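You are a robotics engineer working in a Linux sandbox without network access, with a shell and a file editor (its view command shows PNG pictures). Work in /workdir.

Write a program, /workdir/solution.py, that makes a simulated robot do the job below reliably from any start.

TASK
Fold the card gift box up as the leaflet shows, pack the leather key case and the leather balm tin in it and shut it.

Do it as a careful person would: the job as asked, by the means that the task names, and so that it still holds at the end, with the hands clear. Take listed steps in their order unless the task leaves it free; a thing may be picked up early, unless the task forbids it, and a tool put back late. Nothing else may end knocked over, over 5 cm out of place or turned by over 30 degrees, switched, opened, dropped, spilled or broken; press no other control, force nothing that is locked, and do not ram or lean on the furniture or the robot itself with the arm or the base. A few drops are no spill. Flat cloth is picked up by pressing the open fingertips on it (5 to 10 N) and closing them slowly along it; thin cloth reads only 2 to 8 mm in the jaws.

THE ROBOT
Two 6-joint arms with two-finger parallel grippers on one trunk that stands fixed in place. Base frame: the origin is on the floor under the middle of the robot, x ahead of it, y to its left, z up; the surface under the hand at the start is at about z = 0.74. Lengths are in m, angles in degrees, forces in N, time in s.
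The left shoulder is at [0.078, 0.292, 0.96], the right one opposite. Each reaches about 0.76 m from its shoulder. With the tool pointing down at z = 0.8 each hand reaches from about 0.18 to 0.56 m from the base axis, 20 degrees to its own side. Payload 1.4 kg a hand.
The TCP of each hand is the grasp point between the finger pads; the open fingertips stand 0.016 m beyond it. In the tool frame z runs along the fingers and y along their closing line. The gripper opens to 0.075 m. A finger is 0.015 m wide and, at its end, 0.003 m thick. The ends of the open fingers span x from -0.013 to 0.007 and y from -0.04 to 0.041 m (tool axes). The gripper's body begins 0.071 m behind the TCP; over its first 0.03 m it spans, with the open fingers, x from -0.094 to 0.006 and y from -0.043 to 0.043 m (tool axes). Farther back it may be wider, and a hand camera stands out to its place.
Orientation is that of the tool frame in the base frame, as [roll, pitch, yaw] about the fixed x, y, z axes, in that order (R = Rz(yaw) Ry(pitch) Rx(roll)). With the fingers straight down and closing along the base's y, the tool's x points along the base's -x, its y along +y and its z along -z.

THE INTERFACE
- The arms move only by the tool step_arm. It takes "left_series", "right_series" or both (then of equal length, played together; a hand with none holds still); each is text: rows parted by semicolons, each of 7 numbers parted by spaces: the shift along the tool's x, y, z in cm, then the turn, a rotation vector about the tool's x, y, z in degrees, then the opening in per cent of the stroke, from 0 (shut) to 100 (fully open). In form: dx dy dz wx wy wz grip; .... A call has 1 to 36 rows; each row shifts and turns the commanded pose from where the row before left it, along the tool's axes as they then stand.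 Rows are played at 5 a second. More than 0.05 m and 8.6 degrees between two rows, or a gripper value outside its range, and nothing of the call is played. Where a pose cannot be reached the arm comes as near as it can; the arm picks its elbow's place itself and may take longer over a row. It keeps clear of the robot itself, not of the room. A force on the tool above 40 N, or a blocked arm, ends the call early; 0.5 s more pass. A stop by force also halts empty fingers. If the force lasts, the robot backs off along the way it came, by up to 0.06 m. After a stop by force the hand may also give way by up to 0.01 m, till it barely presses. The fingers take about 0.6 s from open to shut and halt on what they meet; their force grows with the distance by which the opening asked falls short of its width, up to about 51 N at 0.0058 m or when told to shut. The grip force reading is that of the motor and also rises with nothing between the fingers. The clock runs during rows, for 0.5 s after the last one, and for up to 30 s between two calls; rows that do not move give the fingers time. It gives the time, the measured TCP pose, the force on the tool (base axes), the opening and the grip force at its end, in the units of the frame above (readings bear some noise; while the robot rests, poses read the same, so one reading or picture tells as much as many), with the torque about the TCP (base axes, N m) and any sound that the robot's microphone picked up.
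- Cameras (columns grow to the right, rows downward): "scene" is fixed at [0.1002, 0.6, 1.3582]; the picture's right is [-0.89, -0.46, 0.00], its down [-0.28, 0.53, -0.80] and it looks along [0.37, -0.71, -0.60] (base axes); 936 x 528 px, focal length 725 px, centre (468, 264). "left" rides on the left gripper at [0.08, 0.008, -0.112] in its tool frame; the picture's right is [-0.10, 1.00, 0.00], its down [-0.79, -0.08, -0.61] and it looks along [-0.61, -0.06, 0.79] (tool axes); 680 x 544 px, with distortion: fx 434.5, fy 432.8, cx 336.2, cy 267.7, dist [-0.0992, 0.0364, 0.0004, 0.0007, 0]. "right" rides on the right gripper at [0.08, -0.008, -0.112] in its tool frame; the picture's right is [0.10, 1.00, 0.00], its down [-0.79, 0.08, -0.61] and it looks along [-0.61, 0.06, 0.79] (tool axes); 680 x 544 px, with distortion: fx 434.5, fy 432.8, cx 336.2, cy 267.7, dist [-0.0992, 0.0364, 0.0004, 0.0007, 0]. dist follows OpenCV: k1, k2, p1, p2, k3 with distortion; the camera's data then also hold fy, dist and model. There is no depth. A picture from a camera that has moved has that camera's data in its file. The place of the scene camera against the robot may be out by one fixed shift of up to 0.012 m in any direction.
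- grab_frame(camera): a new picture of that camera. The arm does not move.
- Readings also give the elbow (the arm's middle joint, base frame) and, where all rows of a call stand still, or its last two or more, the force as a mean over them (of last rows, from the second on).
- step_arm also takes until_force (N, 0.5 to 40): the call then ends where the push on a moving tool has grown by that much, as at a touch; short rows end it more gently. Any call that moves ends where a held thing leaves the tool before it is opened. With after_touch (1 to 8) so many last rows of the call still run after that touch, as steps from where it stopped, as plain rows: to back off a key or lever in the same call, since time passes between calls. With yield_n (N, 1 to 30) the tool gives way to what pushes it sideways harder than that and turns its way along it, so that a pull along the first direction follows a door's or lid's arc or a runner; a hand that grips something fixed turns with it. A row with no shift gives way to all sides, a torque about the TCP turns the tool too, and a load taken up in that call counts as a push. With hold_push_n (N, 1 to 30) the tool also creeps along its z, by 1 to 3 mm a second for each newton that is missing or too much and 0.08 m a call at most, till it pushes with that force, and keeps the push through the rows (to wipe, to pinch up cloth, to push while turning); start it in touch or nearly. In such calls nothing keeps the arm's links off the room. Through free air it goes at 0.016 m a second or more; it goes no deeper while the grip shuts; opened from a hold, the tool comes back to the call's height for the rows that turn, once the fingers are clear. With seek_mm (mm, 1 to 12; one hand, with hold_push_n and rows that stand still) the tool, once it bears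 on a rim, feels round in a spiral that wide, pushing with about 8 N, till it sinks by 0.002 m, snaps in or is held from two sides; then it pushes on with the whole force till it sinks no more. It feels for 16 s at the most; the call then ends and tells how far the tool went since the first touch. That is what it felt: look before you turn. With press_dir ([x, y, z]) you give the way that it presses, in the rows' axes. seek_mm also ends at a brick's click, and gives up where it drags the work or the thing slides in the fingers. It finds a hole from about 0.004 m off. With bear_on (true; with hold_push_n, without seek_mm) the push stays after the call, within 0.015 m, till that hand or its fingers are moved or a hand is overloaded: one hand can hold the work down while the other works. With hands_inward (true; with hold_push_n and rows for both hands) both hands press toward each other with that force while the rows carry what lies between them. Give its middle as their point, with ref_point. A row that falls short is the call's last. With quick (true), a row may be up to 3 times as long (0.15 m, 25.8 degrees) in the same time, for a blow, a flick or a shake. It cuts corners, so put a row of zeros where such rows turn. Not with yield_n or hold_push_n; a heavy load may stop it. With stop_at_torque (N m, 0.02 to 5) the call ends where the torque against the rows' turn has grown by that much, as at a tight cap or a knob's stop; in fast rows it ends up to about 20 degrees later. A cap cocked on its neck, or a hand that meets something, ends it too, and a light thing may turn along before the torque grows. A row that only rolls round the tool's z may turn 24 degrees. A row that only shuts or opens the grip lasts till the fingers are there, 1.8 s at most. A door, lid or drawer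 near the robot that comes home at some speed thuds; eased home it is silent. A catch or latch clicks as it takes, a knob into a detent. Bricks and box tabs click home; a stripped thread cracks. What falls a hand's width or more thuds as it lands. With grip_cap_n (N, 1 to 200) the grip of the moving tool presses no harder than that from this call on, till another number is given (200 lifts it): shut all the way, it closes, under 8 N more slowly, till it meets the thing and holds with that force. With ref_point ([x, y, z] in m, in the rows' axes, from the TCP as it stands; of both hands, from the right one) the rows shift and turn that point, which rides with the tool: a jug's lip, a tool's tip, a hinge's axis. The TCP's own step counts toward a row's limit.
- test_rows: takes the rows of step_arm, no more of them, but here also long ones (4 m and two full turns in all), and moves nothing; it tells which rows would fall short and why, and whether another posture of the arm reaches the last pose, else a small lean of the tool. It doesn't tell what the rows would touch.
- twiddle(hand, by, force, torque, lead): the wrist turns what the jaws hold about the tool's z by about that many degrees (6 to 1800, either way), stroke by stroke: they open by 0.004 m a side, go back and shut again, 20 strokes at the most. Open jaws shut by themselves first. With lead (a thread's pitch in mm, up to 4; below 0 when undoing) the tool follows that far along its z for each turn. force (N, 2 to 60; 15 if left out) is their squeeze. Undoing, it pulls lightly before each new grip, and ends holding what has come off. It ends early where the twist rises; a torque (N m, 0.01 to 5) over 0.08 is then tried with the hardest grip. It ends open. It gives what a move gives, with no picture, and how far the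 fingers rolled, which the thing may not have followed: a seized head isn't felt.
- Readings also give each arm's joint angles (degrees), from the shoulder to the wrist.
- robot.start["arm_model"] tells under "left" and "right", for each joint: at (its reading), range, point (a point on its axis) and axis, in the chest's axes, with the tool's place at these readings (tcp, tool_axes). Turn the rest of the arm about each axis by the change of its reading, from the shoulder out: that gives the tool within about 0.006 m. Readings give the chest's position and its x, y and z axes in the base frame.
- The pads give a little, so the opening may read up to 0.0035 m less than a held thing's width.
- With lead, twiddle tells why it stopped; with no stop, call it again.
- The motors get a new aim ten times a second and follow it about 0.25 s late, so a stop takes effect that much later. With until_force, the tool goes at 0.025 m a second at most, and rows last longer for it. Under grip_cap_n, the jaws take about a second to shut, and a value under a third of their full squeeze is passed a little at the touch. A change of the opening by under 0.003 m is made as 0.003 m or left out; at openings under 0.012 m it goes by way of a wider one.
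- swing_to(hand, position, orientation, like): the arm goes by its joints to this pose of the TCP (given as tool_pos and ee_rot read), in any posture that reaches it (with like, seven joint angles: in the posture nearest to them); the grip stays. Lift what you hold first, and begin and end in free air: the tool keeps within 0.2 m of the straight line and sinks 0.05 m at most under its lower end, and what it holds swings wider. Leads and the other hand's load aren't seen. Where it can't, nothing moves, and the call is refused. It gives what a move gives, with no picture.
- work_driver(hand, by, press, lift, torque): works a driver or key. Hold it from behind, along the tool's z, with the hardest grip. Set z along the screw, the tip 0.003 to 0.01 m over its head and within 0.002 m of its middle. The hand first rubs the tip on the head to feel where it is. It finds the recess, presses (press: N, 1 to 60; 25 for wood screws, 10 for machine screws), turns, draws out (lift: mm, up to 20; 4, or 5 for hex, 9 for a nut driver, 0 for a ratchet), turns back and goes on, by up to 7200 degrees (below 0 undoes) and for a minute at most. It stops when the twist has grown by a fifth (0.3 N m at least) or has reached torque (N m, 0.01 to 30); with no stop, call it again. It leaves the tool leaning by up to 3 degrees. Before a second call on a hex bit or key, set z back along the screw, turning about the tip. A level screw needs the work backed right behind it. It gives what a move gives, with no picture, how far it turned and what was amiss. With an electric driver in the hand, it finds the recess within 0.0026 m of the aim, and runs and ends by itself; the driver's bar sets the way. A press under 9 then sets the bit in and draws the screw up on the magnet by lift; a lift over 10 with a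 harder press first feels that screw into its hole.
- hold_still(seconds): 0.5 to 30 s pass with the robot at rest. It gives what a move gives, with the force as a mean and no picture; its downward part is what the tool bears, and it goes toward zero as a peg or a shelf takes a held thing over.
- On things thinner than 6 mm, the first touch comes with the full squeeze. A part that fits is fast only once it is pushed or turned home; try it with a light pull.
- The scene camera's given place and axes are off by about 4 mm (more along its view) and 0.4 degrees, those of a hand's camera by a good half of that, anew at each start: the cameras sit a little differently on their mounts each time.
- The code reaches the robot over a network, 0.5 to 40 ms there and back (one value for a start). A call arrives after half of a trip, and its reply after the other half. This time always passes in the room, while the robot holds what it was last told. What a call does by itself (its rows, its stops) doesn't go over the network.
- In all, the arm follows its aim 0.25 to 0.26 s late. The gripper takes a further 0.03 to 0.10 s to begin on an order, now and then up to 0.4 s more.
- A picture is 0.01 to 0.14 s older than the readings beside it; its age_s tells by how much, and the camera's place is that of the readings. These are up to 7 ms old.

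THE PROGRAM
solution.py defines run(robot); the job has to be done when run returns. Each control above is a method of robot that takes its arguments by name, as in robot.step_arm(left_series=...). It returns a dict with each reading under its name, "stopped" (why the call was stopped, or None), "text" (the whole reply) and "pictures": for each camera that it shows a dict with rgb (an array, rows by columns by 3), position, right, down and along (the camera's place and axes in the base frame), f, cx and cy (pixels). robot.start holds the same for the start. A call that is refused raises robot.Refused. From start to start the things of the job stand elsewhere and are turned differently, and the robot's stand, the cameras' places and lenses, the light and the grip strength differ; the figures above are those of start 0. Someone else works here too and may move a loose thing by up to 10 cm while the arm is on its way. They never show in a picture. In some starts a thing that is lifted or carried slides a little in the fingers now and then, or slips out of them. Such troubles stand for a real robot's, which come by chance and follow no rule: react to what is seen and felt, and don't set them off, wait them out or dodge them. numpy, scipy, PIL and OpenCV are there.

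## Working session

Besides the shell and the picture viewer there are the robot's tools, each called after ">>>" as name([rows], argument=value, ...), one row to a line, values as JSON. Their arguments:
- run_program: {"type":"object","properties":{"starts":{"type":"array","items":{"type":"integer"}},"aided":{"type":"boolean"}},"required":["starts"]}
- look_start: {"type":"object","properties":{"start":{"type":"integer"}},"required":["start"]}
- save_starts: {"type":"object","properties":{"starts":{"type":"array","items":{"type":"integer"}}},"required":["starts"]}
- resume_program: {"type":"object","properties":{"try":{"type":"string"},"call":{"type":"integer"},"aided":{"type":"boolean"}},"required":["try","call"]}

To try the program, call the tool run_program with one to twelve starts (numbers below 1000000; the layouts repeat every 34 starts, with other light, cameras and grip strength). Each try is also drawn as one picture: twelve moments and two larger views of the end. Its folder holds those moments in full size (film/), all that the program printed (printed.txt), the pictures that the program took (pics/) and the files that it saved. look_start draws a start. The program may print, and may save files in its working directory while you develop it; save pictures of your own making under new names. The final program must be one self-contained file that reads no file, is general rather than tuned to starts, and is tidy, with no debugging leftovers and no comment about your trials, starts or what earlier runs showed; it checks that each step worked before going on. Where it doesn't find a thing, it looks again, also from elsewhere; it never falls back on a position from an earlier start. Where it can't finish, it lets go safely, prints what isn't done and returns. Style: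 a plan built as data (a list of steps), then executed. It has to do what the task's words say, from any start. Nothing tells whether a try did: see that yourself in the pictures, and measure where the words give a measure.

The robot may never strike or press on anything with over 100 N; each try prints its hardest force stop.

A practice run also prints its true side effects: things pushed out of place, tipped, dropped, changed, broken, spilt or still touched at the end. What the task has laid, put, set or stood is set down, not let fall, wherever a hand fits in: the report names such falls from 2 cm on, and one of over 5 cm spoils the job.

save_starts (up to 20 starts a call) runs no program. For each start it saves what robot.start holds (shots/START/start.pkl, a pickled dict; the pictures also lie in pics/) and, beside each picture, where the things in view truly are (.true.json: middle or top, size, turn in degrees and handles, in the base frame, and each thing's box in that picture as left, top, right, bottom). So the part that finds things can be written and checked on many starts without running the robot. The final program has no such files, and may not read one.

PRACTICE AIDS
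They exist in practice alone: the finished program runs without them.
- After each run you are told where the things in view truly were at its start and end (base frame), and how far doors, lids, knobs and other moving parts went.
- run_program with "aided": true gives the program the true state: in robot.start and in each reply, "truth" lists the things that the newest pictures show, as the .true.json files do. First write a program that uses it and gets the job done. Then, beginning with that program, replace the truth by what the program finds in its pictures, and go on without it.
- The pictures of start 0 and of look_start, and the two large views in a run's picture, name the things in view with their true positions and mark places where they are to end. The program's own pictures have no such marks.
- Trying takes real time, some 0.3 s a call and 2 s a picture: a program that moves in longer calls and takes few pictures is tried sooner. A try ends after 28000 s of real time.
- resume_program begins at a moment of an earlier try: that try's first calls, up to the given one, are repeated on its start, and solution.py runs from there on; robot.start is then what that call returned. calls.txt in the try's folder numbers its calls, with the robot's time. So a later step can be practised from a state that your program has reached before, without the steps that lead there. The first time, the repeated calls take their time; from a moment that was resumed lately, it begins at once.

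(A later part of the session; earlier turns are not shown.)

```bash
cd /workdir; diff -r src tmp/src_057 && echo same; cat dev/mk.sh; cat src/h_job.py
```

```text
same
#!/bin/bash
cd /workdir; cat src/[a-y]_*.py src/z_dev.py "$@" > solution.py; python3 -m py_compile solution.py
# ---------------------------------------------------------------- the job

# Where the middle of the panel that the box rests on lies for a piece of work.
# x counts from the line along which work is done; inside is the least that it keeps from the table's edge.
Lie = namedtuple('Lie', 'x y yaw inside resting', defaults=['base'])
CLEAR = 45.0            # how far a hand draws back to be clear of a wall


def require(condition, complaint):
    if not condition:
        raise Failure(complaint)


class Job(Bench):

    # ------------------------------------------------------------ moving the box

    @property
    def line(self):
        """How far ahead work is done: in good reach and short of the leaflet."""
        leaflet = carry(self.table.leaflet, [(0, LEAFLET_WIDTH / 2, 0), (0, -LEAFLET_WIDTH / 2, 0)])[:, 0].min()
        return min(400, leaflet - 175)

    def off_leaflet(self, box):
        lack = max(15 - to_leaflet(self.table, box.corners()).min(), 0)
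        return box.at(pose(-lack / cos(LEAFLET_LEAN) * self.table.leaflet[:3, 0]) @ box.place)

    def lying(self, lie):
        x = max(self.line + lie.x, self.table.near + lie.inside)
        place = box_at(x, lie.y, lie.yaw) @ shift(y=-MIDDLES[lie.resting])
        return self.off_leaflet(self.box.at(place, lie.resting))

    def take_wall(self, arm, name, how):
        T = by_wall(self.box, name, how)
        self.rig.play(self.travel(arm, T @ shift(z=-CLEAR), 50).wait(1).to(T, step=14).to(gap=0, rows=4), grip_cap_n=SQUEEZE)
        require(1 < arm.gap < 13, 'the %s hand has missed the wall' % arm.side)

    def carry_box(self, arm, path):
        """Slides and tips the box, which the hand holds, through the lies of a path."""
        way, held = Way(arm), inv(self.box.panels()['base']) @ arm.aim.pose
        level = abs(path[-1].panels()['base'][2, 2] - self.box.panels()['base'][2, 2]) < 0.01
        for box in path[1:]:
            way.add(box.panels()['base'] @ held, push=-1.5 * Z * level)
        self.box = path[-1]
        self.rig.play(way.wait(2), carrying=True)

    def let_go(self, arm):
        self.rig.play(Way(arm).to(push=0 * Z, rows=2).wait(3, 45).to(arm.aim.pose @ shift(z=-CLEAR)))

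    def path_to(self, lie):
        """The lies on the way to one; before a wide turn the box is drawn into good reach."""
        stops = [self.box, self.lying(lie)]
        if abs(wrap(lie.yaw - yaw_of(self.box.place))) > 60:
            stops.insert(1, self.lying(lie._replace(yaw=yaw_of(self.box.place))))
        return [self.box] + [self.off_leaflet(box) for leg in zip(stops, stops[1:]) for box in lies_between(*leg)]

    def stretch(self, arm, grip, path):
        """Up to which lie of a path the hand can take the box, if it holds a wall so."""
        last = 0
        for k, box in enumerate(path):
            T = by_wall(box, *grip)
            clear = self.room(arm, T @ shift(z=-CLEAR)) > 4
            if self.room(arm, T) < 8 or not (clear or k):
                break
            last = k if clear else last
        return last

    def bring(self, lie, slack=25.0):
        """Takes the box by an upright wall and moves it, in as many goes as the reach asks, till it lies so."""
        walls = ['front'] if self.box.angles['inner'] > 60 else [name for name in SIDES if self.box.angles[name] > 70]
        options = [(arm, (name, how)) for how in ways_across((0, 12, -12, 24, 36), (0, 15, -15, 35, -35))
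                   for name in walls if fits_in(name, how) for arm in (self.left, self.right)]
        for _ in range(6):
            goal = self.lying(lie)
            short = (goal.middle - self.box.middle)[0] * (self.box.middle[0] < self.table.near + lie.inside)
            if lies_near(self.box, goal, slack) and short < 8:
                return
            path, last = self.path_to(lie), 0
            for option in options:
                if last < len(path) - 1 and self.stretch(*option, path) > last:
                    (arm, grip), last = option, self.stretch(*option, path)
            require(last, 'no hand reaches a wall')
            self.park(self.other(arm))
            self.take_wall(arm, *grip)
            self.carry_box(arm, path[:last + 1])
            self.let_go(arm)
            if last < len(path) - 1:
                self.inspect(arm)
        raise Failure('the box does not get to its place')

    def stances(self, arm, spot):
        home = homeward(arm, carry(self.box.place, (*spot, 0)))
        return [(spot, home + by, dip) for dip in (0, 12, 24, 36) for by in (0, 30, -30, 60, -60, 90, -90)]

    def pin(self, arm, stances, beside, force):
        """Pins the card to the table with shut fingertips, clear of the poses that the other hand will take."""
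        stance = self.choose(arm, stances, lambda stance: [standing(self.box, *stance) @ shift(z=-back)
                                                           for back in (0, 75)], beside)
        T = standing(self.box, *stance)
        self.rig.play(self.travel(arm, T @ shift(z=-75), 0).to(pose(8 * Z) @ T, step=20))
        self.rig.settle(arm, within=2)
        self.rig.play(Way(arm).to(T, rows=2).to(push=-force * Z, rows=3))

    def unpin(self, arm):
        self.rig.play(Way(arm).to(push=0 * Z, rows=3).to(arm.aim.pose @ shift(z=-75)))

    def drag(self, arm, run):
        """Slides the flat blank along under the open fingertips."""
        stances = [stance for spot in ((0, 0), (0, 90), (0, -90), (0, 180)) for stance in self.stances(arm, spot)]
        stance = self.choose(arm, sorted(stances, key=lambda stance: stance[2]), lambda stance: [
            pose(by) @ standing(self.box, *stance) for by in (0 * run, run)])
        T = standing(self.box, *stance)
        self.park(self.other(arm))
        self.rig.play(self.travel(arm, pose(12 * Z) @ T, STROKE).to(T, rows=2).to(push=-12 * Z, rows=3)
                      .to(push=3.5 * unit(run) - 12 * Z, rows=2).by(run, step=12).wait(1))
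        lack = np.clip((arm.aim.pose - arm.pose)[:3, 3] @ unit(run), 0, 35)
        self.rig.play(Way(arm).by(lack * unit(run), step=12).wait(1))
        arm.stay()
        self.rig.play(Way(arm).add(push=-8 * Z).to(push=0 * Z, rows=3).by(30 * Z))
        self.box = self.box.at(pose(run) @ self.box.place)

    # ------------------------------------------------------------ the sides, the wings and the flap

    def prise(self, arm, name, how):
        """Pins the parent with one finger and rolls the panel's edge up with the other, so that it stays a little raised."""
        def rolled(roll, gap, lift=0.0):
            T = at_crease(frame, how, roll, -back + (gap / 2 + 1) * cos(roll), (gap / 2 + 1) * sin(roll) + lift)
            pinned = carry(frame, (how[2], -back + 12 * (roll < 0), 0)) - T[:3, 3]
            push = -frame[:3, 1:3] @ (2, 23 - 3 * (self.attempt % 2))
            return T, np.r_[push, np.cross(pinned, push)]

        frame, length, angle = self.box.crease(name), length_of(name), self.box.angles[name]
        back = min(STROKE - 10 - length, 16)
        wide, above = back + length + 10, 6 + length * sin(angle)
        self.rig.play(self.travel(arm, rolled(-2.3, wide, above + 19)[0], wide).to(rolled(-2.3, wide, above)[0], step=8))
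        self.rig.settle(arm)
        T, push = rolled(-2.3, wide)
        self.rig.play(Way(arm).to(T, step=4).to(push=push, rows=3).wait(2))
        for _ in range(2):
            T, push = rolled(-2.3, back + length * cos(angle))
            self.rig.play(Way(arm).to(T, 0, push, rows=3).wait(3), grip_cap_n=13)
            if arm.gap < length - 4:
                break
            back = np.clip(arm.gap - length * cos(angle), 1, 22)
            way, wide = Way(arm), min(back + length + 8, STROKE)
            for roll in steps(-2.3, 20, 4):
                T, push = rolled(roll, back * cos(roll) + np.sqrt(length**2 - (back * sin(roll))**2))
                way.add(T, 0, push)
            self.rig.play(way.wait(6))
            if arm.gap < length - 8:
                break
            angle = 0.45 * (angle + 27)
            way = Way(arm)
            for roll in (20, 20, 15, 9, 3, -2.3):
                T, push = rolled(roll, wide)
                way.add(T, wide, push)
            self.rig.play(way.wait(1))
        self.rig.play(Way(arm).to(gap=arm.gap + 6, push=0 * Z, rows=4).by(30 * Z), grip_cap_n=SQUEEZE)
        self.box = self.box.bent({name: angle})

    def stand_up(self, arm, name, how):
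        """Shuts the fingers on a raised panel: its edge stays on the outer finger while the inner one climbs it."""
        def astride(bent, lift=0.0):
            climbed = length - bite / sin(min(bent, max(angle, 65)))
            gap = (length - climbed) * cos(bent)
            return at_crease(frame, how, 0, climbed * cos(bent) + gap / 2, climbed * sin(bent) + lift), gap

        frame, length, angle = self.box.crease(name), length_of(name), self.box.angles[name]
        bite = length * sin(min(angle, 18))
        T, gap = astride(angle)
        self.rig.play(self.travel(arm, astride(angle, bite + 12)[0], min(gap + 28, STROKE)))
        self.rig.settle(arm, within=1.5)
        way = Way(arm).to(T, step=7).wait(1).to(push=-8 * frame[:3, 2] * (angle < 19), rows=3)
        for opening in steps(way.last.gap, gap, 5):
            way.add(gap=opening)
        for bent in np.geomspace(angle, 90, 17)[1:]:
            T, gap = astride(bent)
            way.add(T, max(gap - 5, 0), -7 * frame[:3, 2])
        self.rig.play(way.to(gap=0, rows=2).to(push=-3 * frame[:3, 2], rows=2).wait(3))
        require(1 < arm.gap < 10, 'the %s has not come up' % name)

    def overbend(self, arm, name, how, peak):
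        """Holds an upright panel so far over that it springs back to where it is wanted.

        Tells whether the fingers held it far enough from the crease to get there.
        """
        frame, length, rest = self.box.crease(name), length_of(name), max(KEPT * peak, 87)
        grip = np.clip(carry(inv(frame), arm.pose[:3, 3])[2], length - 24, length - 8)
        way = Way(arm).to(by_faces(frame, how, 90, grip), rows=2).wait(2)
        for bent in steps(90, peak + 2, 6):
            way.add(*bending(frame, how, bent, peak, grip, length))
        self.rig.play(way.wait(2))
        self.rig.rest(5)
        way = Way(arm)
        for bent in steps(peak + 2, rest, 6):
            way.add(*bending(frame, how, bent, peak, grip, length)[:2], -2 * frame[:3, 2])
        self.rig.play(way.wait(1).to(gap=45, push=0 * Z, rows=3).to(by_faces(frame, how, rest, length + 15)))
        self.box = self.box.bent({name: KEPT * peak})
        return grip > 26.5

    def ways_to_fold(self, box, name):
        """The ways to set the fingers across a crease in which the inner one has the table well under it.

        Those come last in which the outer one may catch on the table's edge.
        """
        def inside(how, out):
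            return carry(frame, (how[2], out, 0))[0] - self.table.near

        frame = box.crease(name)
        ways = ways_across((10, 0, 20, -10, 30), (0,) if name.startswith('wing') else (0, 25, -25))
        return sorted((how for how in ways if inside(how, -16) > 22), key=lambda how: -20 < inside(how, length_of(name) + 10) < 12)

    def fold_up(self, arm, name, peak):
        """Folds a side, a wing or the flap up where the box lies."""
        def grip():
            return self.choose(arm, self.ways_to_fold(self.box, name), lambda how: folding(self.box, name, how, peak),
                               enough=18)

        heading = yaw_of(self.box.crease(name)) + grip()[0]
        self.inspect(arm, [name], heading, 6)
        for _ in range(3):
            if self.box.angles[name] < 14.5:
                self.prise(arm, name, grip())
                least = self.box.angles[name] - (5 if name in SIDES else 2)
                self.inspect(arm, [name], heading, 6)
                self.box = self.box.bent({name: np.clip(self.box.angles[name], least, 17)})
        require(self.box.angles[name] > 11, 'the edge of the %s does not lift' % name)
        for _ in range(2):
            how = grip()
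            self.stand_up(arm, name, how)
            well_held = self.overbend(arm, name, how, peak)
            self.inspect(arm, [name], heading)
            if well_held and self.box.angles[name] > KEPT * peak - 9:
                return
        raise Failure('the %s has sprung back' % name)

    def handiest_side(self, box, peak):
        """The hand and the side that are best for each other as the blank lies, and the room that they have.

        A side that has been raised already goes first.
        """
        names = [name for name in SIDES if box.angles[name] > 10] or SIDES
        rooms = {(arm, name): self.roomiest(arm, self.ways_to_fold(box, name)[:18],
                                            lambda how: folding(box, name, how, peak), enough=20)[1]
                 for arm in (self.right, self.left) for name in names}
        best = max(rooms, key=lambda pair: min(rooms[pair], 20))
        return *best, rooms[best]

    def place_to_fold(self, peak):
        """The nearest lie of the blank that leaves ample room to fold a side, else the best; with the hand and its room."""
        x, y = self.box.place[:2, 3]
        line, best = max(self.line, self.table.near + 92), (None, None, -np.inf)
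        runs = [np.array([line + dx - x, to - y, 0]) for dx in (50, 30, 0, -30) for to in range(-200, 61, 65)]
        for run in sorted(runs, key=norm):
            box = self.off_leaflet(self.box.at(pose(run) @ self.box.place))
            arm, _, room = self.handiest_side(box, peak)
            if room > best[2]:
                best = box, arm, room
            if room >= 20:
                break
        return best

    def fold_first_side(self, peak):
        """Drags the blank to where a hand has room to fold one of its sides, and folds that."""
        arm, name, room = self.handiest_side(self.box, peak)
        for _ in range(5):
            if room > 12:
                break
            goal, arm_there, room_there = self.place_to_fold(peak)
            if room > max(3, room_there - 3):
                break
            self.drag(arm_there, (goal.place - self.box.place)[:3, 3])
            self.hover(arm_there, carry(self.box.place, (0, 30, 0)), height=180)
            if not self.look(arm_there, [self.box], (30, 5), {}):
                self.relocate((), arm_there)
            arm, name, room = self.handiest_side(self.box, peak)
        self.fold_side(arm, name, peak)

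    def fold_side(self, arm, name, peak):
        self.fold_up(arm, name, peak)
        self.box = self.box.bent({'front ear' + name[-1]: -10, 'back ear' + name[-1]: -10})

    def fold_second_side(self, lie, peak):
        if max(self.box.angles[name] for name in SIDES) < 75:
            self.fold_first_side(peak)
        self.bring(lie)
        self.fold_side(self.right, min(SIDES, key=self.box.angles.get), peak)
< truncated lines 291-523 >
... = (0, 30, -30, 60, -60, 90) if name == 'balm tin' else (0, 15, -15, 28, -28)
        grips = [(askew + flip, dip, roll) for dip in dips for roll in rolls for askew in askews for flip in (0, 180)]
        return [how for how in grips if self.clearance(name, around(self.things[name], how)) > 6]

    def draw_near(self, name):
        """Slides a thing toward the left shoulder, under the shut fingertips of the hand that reaches it best."""
        place, (length, width, height, _) = self.things[name], THINGS[name]
        tops = [carry(place, (end * (length - width) / 2, 0, height + 3)) for end in (0, 1, -1)]
        run = 65 * unit((shoulder('left') - place[:3, 3]) * (1, 1, 0))
        touches = {arm: [hand_pose(top, homeward(arm, top) + by, dip)
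                         for dip in (20, 35, 45, 51) for top in tops for by in (0, 20, -20)] for arm in (self.left, self.right)}
        arm = max(touches, key=lambda arm: min(self.roomiest(arm, touches[arm], lambda T: [T])[1], 12))
        T = self.choose(arm, touches[arm], lambda T: [T, pose(run) @ T])
        self.park(self.other(arm))
        self.rig.play(self.travel(arm, pose(12 * Z) @ T, 0).to(T, rows=2).to(push=-6 * Z, rows=3).by(run, step=10).wait(1)
                      .to(push=0 * Z, rows=3).by(30 * Z))
        self.things[name] = pose(run) @ place

    def within_reach(self, name):
        """Finds a thing, and draws it nearer till the left hand can take it."""
        place = self.find(name)
        for _ in range(2):
            if self.roomiest(self.left, self.grips_on(name), lambda how: [around(place, how)], enough=6)[1] < 6:
                self.draw_near(name)
                place = self.find(name)
        return place

    def take(self, name, how):
        arm, place = self.left, self.things[name]
        self.rig.play(self.travel(arm, around(place, how, 35), STROKE))
        self.rig.settle(arm, within=1.5)
        self.rig.play(Way(arm).to(around(place, how), step=10).wait(1))
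        require(arm.lack < 9, 'a finger has landed on the %s' % name)
        self.rig.play(Way(arm).to(gap=0, rows=6), grip_cap_n=25)
        require(abs(arm.gap - THINGS[name].width) < 9, 'the %s is not between the fingers' % name)

    def put_aside(self, name, x):
        """Slides a thing to the left, out of the way of the box; over the other one it is lifted."""
        arm, start = self.left, self.within_reach(name)
        if start[1, 3] > 340 and abs(start[0, 3] - self.table.near) > 45:
            return
        others = [(other, place) for other, place in self.things.items() if other != name]

        def free(place, margin):
            outline = carry(place, block(*np.outer(THINGS[name][:2], np.linspace(-0.5, 0.5, 5)), [0]))
            return all(to_thing(*other, outline).min() > margin for other in others)

        x, y = max(340, self.table.near + 55) + x, np.clip(self.table.left - 55, 345, 375)
        goals = [on_table(x + by, y, 0 if name == 'key case' else yaw_of(start)) for by in (0, 30, 60, 100, 150)]
        goal = next((goal for goal in goals if free(goal, 18)), goals[-1])

        def ends(option):
            (askew, dip, roll), end = option
            square = 180 * round(askew / 180) if name == 'key case' else askew
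            return around(start, (askew, dip, roll)), around(goal @ turn(Z, end), (square, dip, roll))

        option = self.choose(arm, [(how, end) for how in self.grips_on(name) for end in (0, 180, 25, -25, 155, -155)], ends)
        self.take(name, option[0])
        first, last = ends(option)
        clear = all(free(blend(start, goal @ turn(Z, 180 * round(wrap(yaw_of(start) - yaw_of(goal)) / 180)), share), 12)
                    for share in steps(0.15, 1, 0.1))
        lift = (3 if clear else 28) * Z
        self.things[name] = goal @ turn(Z, option[1])
        self.rig.play(Way(arm).by(lift, step=10).swing(pose(lift) @ last, step=20).to(last, step=10).wait(2), carrying=True)
        self.rig.play(Way(arm).to(gap=STROKE, rows=3).by(50 * Z), grip_cap_n=SQUEEZE)
        require(self.find(name)[1, 3] > 320, 'the %s has not come along' % name)

    def is_packed(self, name):
        x, y, _ = carry(inv(self.box.place), self.things[name][:3, 3])
        return abs(x) < 65 and abs(y) < 45

    def pack(self, name, spot):
        """Lifts a thing over the wall and sets it down on a spot of the base, the key case with its length from front to back."""
        arm = self.left
        start = self.find(name)
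        if self.is_packed(name):
            return
        goal = self.box.place @ shift(*spot, CARD / 2)
        grips = self.grips_on(name, (0, 10, 20, 30), (0,))

        def poses(option):
            how, end = option
            return [around(start, how), around(start, how, 64), around(goal, (end, *how[1:]), 62), around(goal, (end, *how[1:]))]

        option = self.choose(arm, [(how, end) for how in grips for end in (90, 270)], poses)
        self.take(name, option[0])
        _, lifted, above, down = poses(option)
        self.rig.play(Way(arm).to(lifted, step=20).swing(above, step=30), carrying=True)
        self.things[name] = goal @ turn(Z, 90)
        self.rig.settle(arm, within=1.5)
        self.rig.play(Way(arm).to(pose(5 * Z) @ down, step=15).to(down, push=-2 * Z, rows=3).wait(1), carrying=True)
        require(arm.lack < 12, 'the %s does not go in' % name)
        self.rig.play(Way(arm).to(gap=arm.gap + 10, push=0 * Z, rows=4).by(85 * Z, step=20), grip_cap_n=SQUEEZE)
        self.find(name, CARD)
        require(self.is_packed(name), 'the %s is not in the box' % name)

    # ------------------------------------------------------------ shutting

    def on_arc(self, arm):
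        """How far from the lid's hinge the fingertips are, and how far the lid under them has swung."""
        _, y, z = carry(inv(self.box.place), arm.pose[:3, 3]) - LID_HINGE
        return np.hypot(y, z), bearing(y, z) % 360 + 1.5

    def follow_lid(self, arm, radius):
        """Takes the box to have slid with the fingertips that rest on its lid. Returns how far the lid has swung."""
        _, y, z = carry(inv(self.box.place), arm.pose[:3, 3]) - LID_HINGE
        self.box = self.box.at(self.box.place @ shift(y=y + np.sqrt(max(radius**2 - z**2, 0))))
        return self.on_arc(arm)[1]

    def lowering(self, arm, degrees):
        """The hand's aim when the lid under it has swung on by so much."""
        tip = carry(self.box.place @ turn(X, degrees, LID_HINGE) @ inv(self.box.place), arm.aim.pose[:3, 3])
        return pose(tip, arm.aim.pose[:3, :3])

    def swing_lid(self, arm, how):
        outward, way = -self.box.place[:3, 1], Way(arm)
        for at in steps(BACK_RESTS, AJAR, 7):
            push = np.interp(at, (40, 90, 150), (0, 1.5, 3.5)) * (sin(at) * outward + cos(at) * Z)
            way.add(on_lid(self.box, how, at), push=push)
        self.rig.play(way.wait(2))
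        for _ in range(3):
            if self.on_arc(arm)[1] < AJAR - 3:
                self.rig.play(Way(arm).to(self.lowering(arm, min(AJAR - self.on_arc(arm)[1], 8)), rows=2).wait(1))
        require(abs(self.on_arc(arm)[1] - AJAR) < 9, 'the lid does not swing over')
        arm.stay()

    def tuck_flap(self, tucker, how, arm):
        """One hand bends the flap in behind the front wall, while the other presses the lid down till the flap is caught."""
        def lack():
            return (at_flap(self.box, how, swung, TUCKED) - tucker.pose)[:3, 3] @ -outward

        outward, (radius, swung) = -self.box.place[:3, 1], self.on_arc(arm)
        self.rig.play(Way(arm).add(push=0.6 * outward - 4 * Z),
                      Way(tucker).wait(2).to(push=0 * Z, rows=3).to(at_front(self.box, how, -68, 59, 48))
                      .to(at_front(self.box, how, -102, 66, 30)).to(at_flap(self.box, how, swung, 55, 16)))
        self.rig.settle(tucker, within=1.5)
        swung = self.follow_lid(arm, radius)
        way = Way(tucker).to(at_flap(self.box, how, swung, 55), rows=2)
        for bent in steps(55, TUCKED, 7):
            way.add(at_flap(self.box, how, swung, bent), push=-np.interp(bent, (55, 85), (0, 4.5)) * outward)
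        self.rig.play(way.wait(1), Way(arm).wait(2).to(push=2.5 * outward - 6.5 * Z, rows=6))
        for force in (8, 10, 12, 14, 16, 18):
            swung = self.follow_lid(arm, radius)
            for _ in range(2):
                if swung < 163 and lack() > 2.5:
                    self.rig.play(Way(tucker).by(-min(lack(), 8) * outward, rows=2).wait(1))
                    swung = self.follow_lid(arm, radius)
            if swung > 163:
                return radius
            require(lack() < 7, 'the flap does not bend in')
            arm.stay()
            self.rig.play(Way(arm).add(push=2.5 * outward - (force - 2) * Z)
                          .to(self.lowering(arm, 8), push=2.5 * outward - force * Z, rows=4).wait(1))
        require(self.follow_lid(arm, radius) > 161, 'the flap does not go in')
        return radius

    def shut(self):
        """One hand swings the lid over and presses it home; the other pins the box, then tucks the flap in."""
        tucker, arm = self.left, self.right
        self.inspect(tucker, ['back', 'lid'], doubt=5)
        tuck = self.choose(tucker, ways_across((0, 10, -10, 20)), lambda how: [
            at_front(self.box, how, -62, 54, 45), at_flap(self.box, how, AJAR, 55, 16),
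            at_flap(self.box, how, AJAR, TUCKED), at_front(self.box, how, -130, 110, 30)])
        how = self.choose(arm, ways_across((0, 10, -10, 20), (15, 0)), lambda how: [
            on_lid(self.box, how, BACK_RESTS, 20) @ shift(z=-100)] + [on_lid(self.box, how, at) for at in (BACK_RESTS, 90, 150, 180)])
        behind, above = on_lid(self.box, how, BACK_RESTS, 20), at_front(self.box, tuck, -62, 64, 45)
        self.rig.play(self.travel(tucker, above @ shift(z=-60), 0).to(above), self.travel(arm, behind @ shift(z=-100), 0))
        self.rig.settle(tucker)
        self.rig.play(Way(tucker).by(-10 * Z, rows=2).to(push=-16 * Z, rows=3), Way(arm).to(behind))
        self.swing_lid(arm, how)
        radius = self.tuck_flap(tucker, tuck, arm)
        swung = self.follow_lid(arm, radius)
        arm.stay()
        tucker.stay()
        self.rig.play(Way(tucker).wait(1).to(at_front(self.box, tuck, -75, 70, 25), rows=3)
                      .to(at_front(self.box, tuck, -130, 110, 30)),
                      Way(arm).add(push=-7 * Z).wait(3).to(self.lowering(arm, 182 - swung), push=-11 * Z, rows=5).wait(2))
        self.rig.rest(5)
        self.follow_lid(arm, radius)
        self.rig.play(Way(arm).to(push=0 * Z, rows=5).by(30 * Z, step=8))
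        self.box = self.box.bent({'back': 89, 'lid': 92, 'flap': 88})
        self.inspect(tucker, ['back', 'lid'], yaw_of(self.box.place))
        require(self.box.angles['back'] + self.box.angles['lid'] > 172, 'the lid has sprung open')

    # ------------------------------------------------------------ carrying out a plan

    def relieve(self, arm):
        arm.stay()
        arm.trim = np.zeros(6)
        self.rig.play(Way(arm).wait(2))

    def back_off(self, arm):
        way = Way(arm).wait(3, min(arm.gap + 25, STROKE) if arm.gap > 1 else 0)
        if self.box and arm.pose[2, 3] < TABLE + self.box.top:
            backs = np.linspace(60 + 130 * norm(arm.pose[:2, 2]), 0, 6)
            way.to(next((T for T in (arm.pose @ shift(z=-back) for back in backs) if self.room(arm, T) > 0), arm.pose))
        self.rig.play(way, grip_cap_n=SQUEEZE)

    def withdraw(self):
        """Lets go of whatever the hands hold or press, and takes them out of the way."""
        for arm in (self.right, self.left):
            for act, hand in ((self.relieve, self.other(arm)), (self.relieve, arm), (self.back_off, arm), (self.park, arm)):
                try:
                    act(hand)
                except (Failure, self.rig.robot.Refused) as trouble:
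                    print('While letting go: %s' % trouble)

    def carry_out(self, step):
        """Tries a step till it has worked, each time from what then shows. Tells whether it did."""
        for self.attempt in range(ATTEMPTS):
            try:
                if self.attempt and step.act is not Job.survey:
                    self.relocate(step.creases, self.left)
                step.act(self, **step.details)
                return True
            except (Failure, self.rig.robot.Refused) as trouble:
                print('Trying to %s: %s' % (step.what, trouble))
                self.withdraw()
        return False


# ---------------------------------------------------------------- the plan

# creases names those that the step may leave at any angle if it goes wrong.
Step = namedtuple('Step', 'what act details creases', defaults=[{}, ()])
ATTEMPTS = 6
FRONT_EARS, BACK_EARS = ('front ear+', 'front ear-'), ('back ear+', 'back ear-')
ON_LID = Lie(-10, -60, 143, 92, 'back')

PLAN = [
    Step('find the blank, the leaflet and the things', Job.survey),
    Step('put the balm tin aside', Job.put_aside, dict(name='balm tin', x=0)),
    Step('put the key case aside', Job.put_aside, dict(name='key case', x=105)),
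    Step('fold one side up', Job.fold_first_side, dict(peak=149), SIDES),
    Step('fold the other side up', Job.fold_second_side, dict(lie=Lie(0, -30, 137, 115), peak=149), SIDES),
    Step('turn the front ears in', Job.turn_ears, dict(
        side='left', ears=FRONT_EARS, lie=Lie(0, 75, 177, 50), spots=((0, 180), (0, 225), (0, 140)), peak=153), FRONT_EARS),
    Step('turn the back ears in', Job.turn_ears, dict(
        side='right', ears=BACK_EARS, lie=Lie(0, -95, 189, 50), spots=((0, -150), (0, -165)), peak=156), BACK_EARS),
    Step('raise the front wall', Job.raise_front, dict(lie=Lie(5, -30, 180, 60)), ('front',)),
    Step('roll the front wall over the ears', Job.roll_front, {}, ('front',)),
    Step('press its tabs home', Job.lock_front),
    Step('raise the back wall', Job.raise_back, dict(lie=Lie(0, 10, 180, 60), then=ON_LID), ('back',)),
    Step('fold the near wing', Job.fold_on_lid, dict(side='right', name='wing+', lie=ON_LID, peak=160), ('wing+',)),
    Step('fold the far wing', Job.fold_on_lid, dict(side='right', name='wing-', lie=ON_LID, peak=160), ('wing-',)),
    Step('fold the flap', Job.fold_on_lid, dict(side='left', name='flap', lie=ON_LID, peak=104), ('flap',)),
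    Step('stand the box on its base', Job.stand, dict(lie=Lie(0, 20, 180, 80)), ('back',)),
    Step('press the front wall square', Job.lock_front),
    Step('pack the key case', Job.pack, dict(name='key case', spot=(-36, 3))),
    Step('pack the balm tin', Job.pack, dict(name='balm tin', spot=(30, 3))),
    Step('shut the box', Job.shut, {}, ('back', 'lid')),
]


def run(robot):
    job = Job(robot)
    for number, step in enumerate(PLAN):
        if not job.carry_out(step):
            print('Not done: %s.' % '; '.join(later.what for later in PLAN[number:]))
            return
    job.withdraw()
    print('The box is folded, packed and shut.')
```

```bash
cd /workdir; sed -n 288,525p src/h_job.py
```

```text
    def fold_on_lid(self, side, name, lie, peak):
        self.bring(lie, 35)
        self.fold_up(self.rig.arms[side], name, peak)

    # ------------------------------------------------------------ the ears

    def turn_ear(self, arm, name, how, peak):
        angle, rest = self.box.angles[name], KEPT * peak
        self.rig.play(self.travel(arm, by_top_edge(self.box, name, how, angle, CLEAR), 36))
        self.rig.settle(arm)
        self.rig.play(Way(arm).to(by_top_edge(self.box, name, how, angle), step=12).to(gap=0, rows=4))
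        require(1 < arm.gap < 7, 'the %s is not between the fingers' % name)
        way = Way(arm)
        for bent in steps(angle, peak, 8):
            way.add(by_top_edge(self.box, name, how, bent))
        self.rig.play(way.wait(2))
        self.rig.rest(5)
        way = Way(arm)
        for bent in steps(peak, rest, 8):
            way.add(by_top_edge(self.box, name, how, bent))
        self.rig.play(way.to(gap=30, rows=3).to(by_top_edge(self.box, name, how, rest, CLEAR), step=15))
        self.box = self.box.bent({name: rest})

    def turn_ears(self, side, ears, lie, spots, peak):
        """One hand pins the blank at one of the spots while the other turns two ears in."""
        def poses(name, how):
            return [by_top_edge(self.box, name, how, *at) for at in ((-10, CLEAR), (50, 0), (92, CLEAR), (peak, 0))]

        arm = self.rig.arms[side]
        self.bring(lie)
        self.inspect(arm, SIDES + ears * (self.attempt > 0), doubt=5)
        grips = {name: self.choose(arm, ways_across((0, 10, -10, 20, -20, 30)), lambda how: poses(name, how))
                 for name in ears if self.box.angles[name] < 78}
        holder = self.other(arm)
        self.pin(holder, [stance for spot in spots for stance in self.stances(holder, spot)],
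                 [arm.aim.pose] + [T for name, how in grips.items() for T in poses(name, how)], 16)
        for name, how in grips.items():
            self.turn_ear(arm, name, how, peak)
        self.unpin(holder)
        self.inspect(arm, ears)
        require(min(self.box.angles[name] for name in ears) > 75, 'an ear has sprung back')

    # ------------------------------------------------------------ the front wall

    @property
    def tabs_home(self):
        return self.rig.heard.count('click') >= 2

    @property
    def rolled_in(self):
        return self.box.angles['front'] > (64 if self.tabs_home else 75)

    def raise_front(self, lie):
        """One hand lifts the box so that the other gets under the front wall, then holds it down while that is raised."""
        arm, holder = self.left, self.right
        if self.box.angles['front'] > 28:
            return
        self.bring(lie, 70)
        self.inspect(holder)
        goal = self.lying(lie)
        how = self.choose(arm, ways_across((0, 10, 20, -10), (50, 25, 0)),
                          lambda how: [rolling(goal, how, front, 0)[0] for front in (0, 40, 75)])
        holds = [held for held in ways_across((0, 12, -12, 24), (0, 15, 30)) if fits_in('side-', held)]
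        held = self.choose(holder, holds, lambda held: [
            pose(lift * Z) @ by_wall(box, 'side-', held) for box in (self.box, goal) for lift in (0, 50)],
            [rolling(goal, how, 75, 10)[0]])
        self.take_wall(holder, 'side-', held)
        self.carry_box(holder, self.path_to(lie))
        under, outward = rolling(self.box, how, 0, 0)[0], -self.box.place[:3, 1]
        self.rig.play(Way(holder).by(50 * Z, push=0 * Z, step=15), self.travel(arm, pose(25 * outward + 8 * Z) @ under, 0),
                      carrying=True)
        self.rig.settle(arm)
        self.rig.play(Way(arm).to(pose(20 * outward) @ under, push=-1 * Z, rows=2).to(under, step=8).wait(1))
        self.rig.play(Way(holder).by(-50 * Z, step=12).to(push=-14 * Z, rows=3).wait(1))
        way = Way(arm)
        for front in steps(8, 75, 4.5):
            way.add(*rolling(self.box, how, front, 10))
        self.rig.play(way.wait(1))
        self.rig.rest(3)
        way = Way(arm)
        for front in steps(75, 40, 8):
            way.add(rolling(self.box, how, front, 0, (75 - front) / 2)[0], push=0 * Z)
        self.rig.play(way.to(way.last.pose @ shift(z=-70)))
        self.let_go(holder)
        self.box = self.box.bent({'front': 39})
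        self.inspect(arm, ['front'])
        require(self.box.angles['front'] > 25, 'the front wall has not come up')

    def roll_over(self, arm, how):
        """Pushes the front wall upright, rolls its upper part inward and shuts the fingers on both."""
        front, over = self.box.angles['front'], min(self.box.angles['top'] + self.box.angles['inner'], 95)
        frame, (T, gap, _) = self.box.crease('front'), rolling(self.box, how, front, over, 18)
        way = self.travel(arm, T @ shift(z=-70), gap).to(T, step=20).to(rolling(self.box, how, front, over)[0], step=8)
        for angle in steps(front, 90, 7):
            way.add(*rolling(self.box, how, angle, max(over, 5)))
        self.rig.play(way.wait(1))
        for start, end in ((max(over, 5), 100), (100, 125), (125, 150)):
            way = Way(arm)
            for angle in steps(start, end, 5):
                way.add(*rolling(self.box, how, 90, angle))
            self.box = self.box.bent({'front': 52, 'top': 0.3 * end, 'inner': 0.25 * end})
            self.rig.play(way.wait(1))
        require(arm.lack < 22, 'the fingers do not get down beside the wall')
        way = Way(arm).to(at_crease(frame, how, 0, -16, 5), 36, -1 * Z, rows=3).wait(3)
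        for gap in (30, 24, 18, 12):
            way.to(at_crease(frame, how, 0, 2 - gap / 2, 5), gap, rows=2).wait(2)
        self.box = self.box.bent({'top': 45, 'inner': 65})
        self.rig.play(way)

    def draw_down(self, arm, how):
        """Pinches the double wall and strokes down it, which draws the tabs into their slots."""
        frame = self.box.crease('front')
        for strokes in range(4):
            self.rig.play(Way(arm).wait(6, 0), grip_cap_n=28)
            if arm.gap > 11:
                arm.stay()
                self.rig.play(Way(arm).wait(3, arm.gap + 6).wait(6, 0), grip_cap_n=SQUEEZE)
            require(6 < arm.gap < 13, 'the inner wall is not between the fingers')
            if self.tabs_home or strokes == 3:
                break
            height = carry(inv(frame), arm.pose[:3, 3])[2]
            way = Way(arm).to(at_crease(frame, how, 0, -2.5, max(height - 11, 6)), push=-14 * Z, rows=3)
            self.rig.play(way.to(push=-29 * Z, rows=10).wait(6))
            arm.stay()
            self.rig.play(Way(arm).add(push=-22 * Z).to(push=-4 * Z, rows=3).wait(1).wait(4, 14).to(push=0 * Z, rows=2)
                          .to(at_crease(frame, how, 0, -3.5, 25), rows=3).wait(2))
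        self.box = self.box.at(self.box.place @ shift(y=-3.5 - carry(inv(frame), arm.pose[:3, 3])[1]))
        self.rig.play(Way(arm).to(gap=30, push=0 * Z, rows=4).by(75 * Z), grip_cap_n=SQUEEZE)

    def roll_front(self):
        """One hand pins the base while the other rolls the front wall over the ears, till its tabs hold it."""
        arm, holder = self.left, self.right
        if self.attempt:
            self.inspect(arm, FRONT, alike=[ROLLED_IN])
        else:
            self.rig.heard = ''
        if not self.rolled_in:
            how = self.choose(arm, ways_across((10, 0, 20, -10)), lambda how: [
                rolling(self.box, how, *angles)[0] for angles in ((40, 0), (90, 0), (90, 60), (90, 120), (90, 150))])
            self.rig.play(self.travel(arm, pose(-90 * self.box.place[:3, 1]) @ rolling(self.box, how, 90, 0)[0]))
            self.pin(holder, [((0, 49), yaw_of(self.box.place) + 90 + by, dip) for dip in (42, 38, 45) for by in (0, 8, -8)],
                     [rolling(self.box, how, 90, 150)[0]], 26)
            self.roll_over(arm, how)
            self.draw_down(arm, how)
            self.unpin(holder)
            self.inspect(arm, ['front'], alike=[ROLLED_IN])
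        require(self.rolled_in, 'the front wall has sprung open')
        self.box = self.box.bent(ROLLED_IN)

    def lock_front(self):
        """Feels for the double wall with the fingers, then presses it home from above."""
        arm, frame = self.left, self.box.crease('front')
        ways = [how for how in ways_across((0, 10, 20), [(0, 40, -40)[self.attempt % 3]]) if fits_in('front', how)]
        how = self.choose(arm, ways, lambda how: [at_crease(frame, how, 0, -4, up) for up in (6, 80)])
        self.rig.play(self.travel(arm, at_crease(frame, how, 0, -4, 70), 44).to(at_crease(frame, how, 0, -4, 25), step=12))
        self.draw_down(arm, how)
        T = at_crease(self.box.crease('front'), how, 0, -6, 54)
        self.rig.play(Way(arm).wait(3, 0).to(pose(12 * Z) @ T).wait(1))
        self.rig.settle(arm)
        self.rig.play(Way(arm).to(T, rows=3).to(push=-26 * Z, rows=10).wait(2))
        require(arm.lack < 12, 'the fingers have slipped off the wall')
        self.rig.rest(5)
        self.rig.play(Way(arm).to(push=0 * Z, rows=4).by(40 * Z))
        require(self.tabs_home, 'the tabs have not clicked home')

    # ------------------------------------------------------------ the back wall

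    def raise_back(self, lie, then):
        """One hand rocks the box forward, the other backs the wall while the box comes down again."""
        def rocked(share, back=None):
            tilt = turn(X, 50 * (1 - share), np.array([0, -68, -CARD / 2]))
            return level.at(level.place @ tilt).bent({'back': 92 * share if back is None else back})

        holder, arm = self.left, self.right
        if self.box.angles['back'] > 33:
            return
        self.inspect(holder)
        level = self.lying(lie)
        how = self.choose(arm, ways_across((0, 10, -10, 20, -20)), lambda how: [
            behind_wall(box, how) @ shift(z=-back) for box, back in (
                (rocked(0), 190), (rocked(0), 0), (rocked(1), 0), (rocked(1, 53), 0), (rocked(1, 53), 160))])
        self.box = self.box.bent({'back': BACK_RESTS})
        tipped = self.lying(then)
        holds = [held for held in ways_across((0, 12, -12, 24), (0, 30, -30)) if fits_in('front', held)]
        held = self.choose(holder, holds, lambda held: [
            by_wall(box, 'front', held) @ shift(z=-back)
            for box, back in ((self.box, CLEAR), (level, 0), (rocked(0), 0), (tipped, 0), (tipped, CLEAR))])
        self.box = self.box.bent({'back': level.angles['back']})
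        self.take_wall(holder, 'front', held)
        self.carry_box(holder, self.path_to(lie))
        way, behind = Way(holder), behind_wall(rocked(0), how, 12)
        for share in steps(1, 0, 0.1):
            way.add(by_wall(rocked(share, 0), 'front', held), push=-2 * Z)
        self.rig.play(way, self.travel(arm, behind @ shift(z=-190), 0), carrying=True)
        self.rig.play(Way(arm).to(behind))
        self.rig.settle(holder, arm, within=2)
        holding, pushing = Way(holder), Way(arm)
        for share in steps(0, 1, 0.045):
            box = rocked(share)
            push = 6 * share * box.panels()['back'][:3, 2]
            holding.add(by_wall(box, 'front', held), push=-push - (2 + 6 * share) * Z)
            pushing.add(behind_wall(box, how), push=push)
        self.rig.play(holding.wait(1), pushing.wait(1))
        self.rig.rest(5)
        way = Way(arm)
        for back in steps(90, 53, 7):
            way.add(behind_wall(rocked(1, back), how, (90 - back) / 4), push=0 * Z)
        self.rig.play(way.to(way.last.pose @ shift(z=-160)), Way(holder).to(push=-2 * Z, rows=4))
        self.box = level.bent({'back': BACK_RESTS})
        self.park(arm)
        self.carry_box(holder, self.path_to(then))
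        self.let_go(holder)
        self.inspect(arm, ['back'], doubt=8)
        require(self.box.angles['back'] > 30, 'the back wall has not stayed up')

    def stand(self, lie):
        self.inspect(self.left, ['back'], doubt=5)
        self.bring(lie)
        self.inspect(self.left, ['back'], doubt=5)
        require(self.box.resting == 'base', 'the box does not stand on its base')

    # ------------------------------------------------------------ the key case and the tin

    def clearance(self, name, T, gap=STROKE):
        """How far the fingertips of a hand that takes one thing stay from the other."""
        tips = np.vstack([filled(carry(T, finger)) for finger in hand_parts('left', gap)[:2]])
        return min([to_thing(other, place, tips[tips[:, 2] < TABLE + 26]).min(initial=99)
                    for other, place in self.things.items() if other != name], default=99)

    def grips_on(self, name, dips=(0, 15, -15, 30, 40), rolls=(0, 10, -10)):
        """The ways to take a thing in which the fingers stay clear of the other one."""
        askews = (0, 30, -30, 60, -60, 90) if name == 'balm tin' else (0, 15, -15, 28, -28)
        grips = [(askew + flip, dip, roll) for dip in dips for roll in rolls for askew in askews for flip in (0, 180)]
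        return [how for how in grips if self.clearance(name, around(self.things[name], how)) > 6]

    def draw_near(self, name):
        """Slides a thing toward the left shoulder, under the shut fingertips of the hand that reaches it best."""
```

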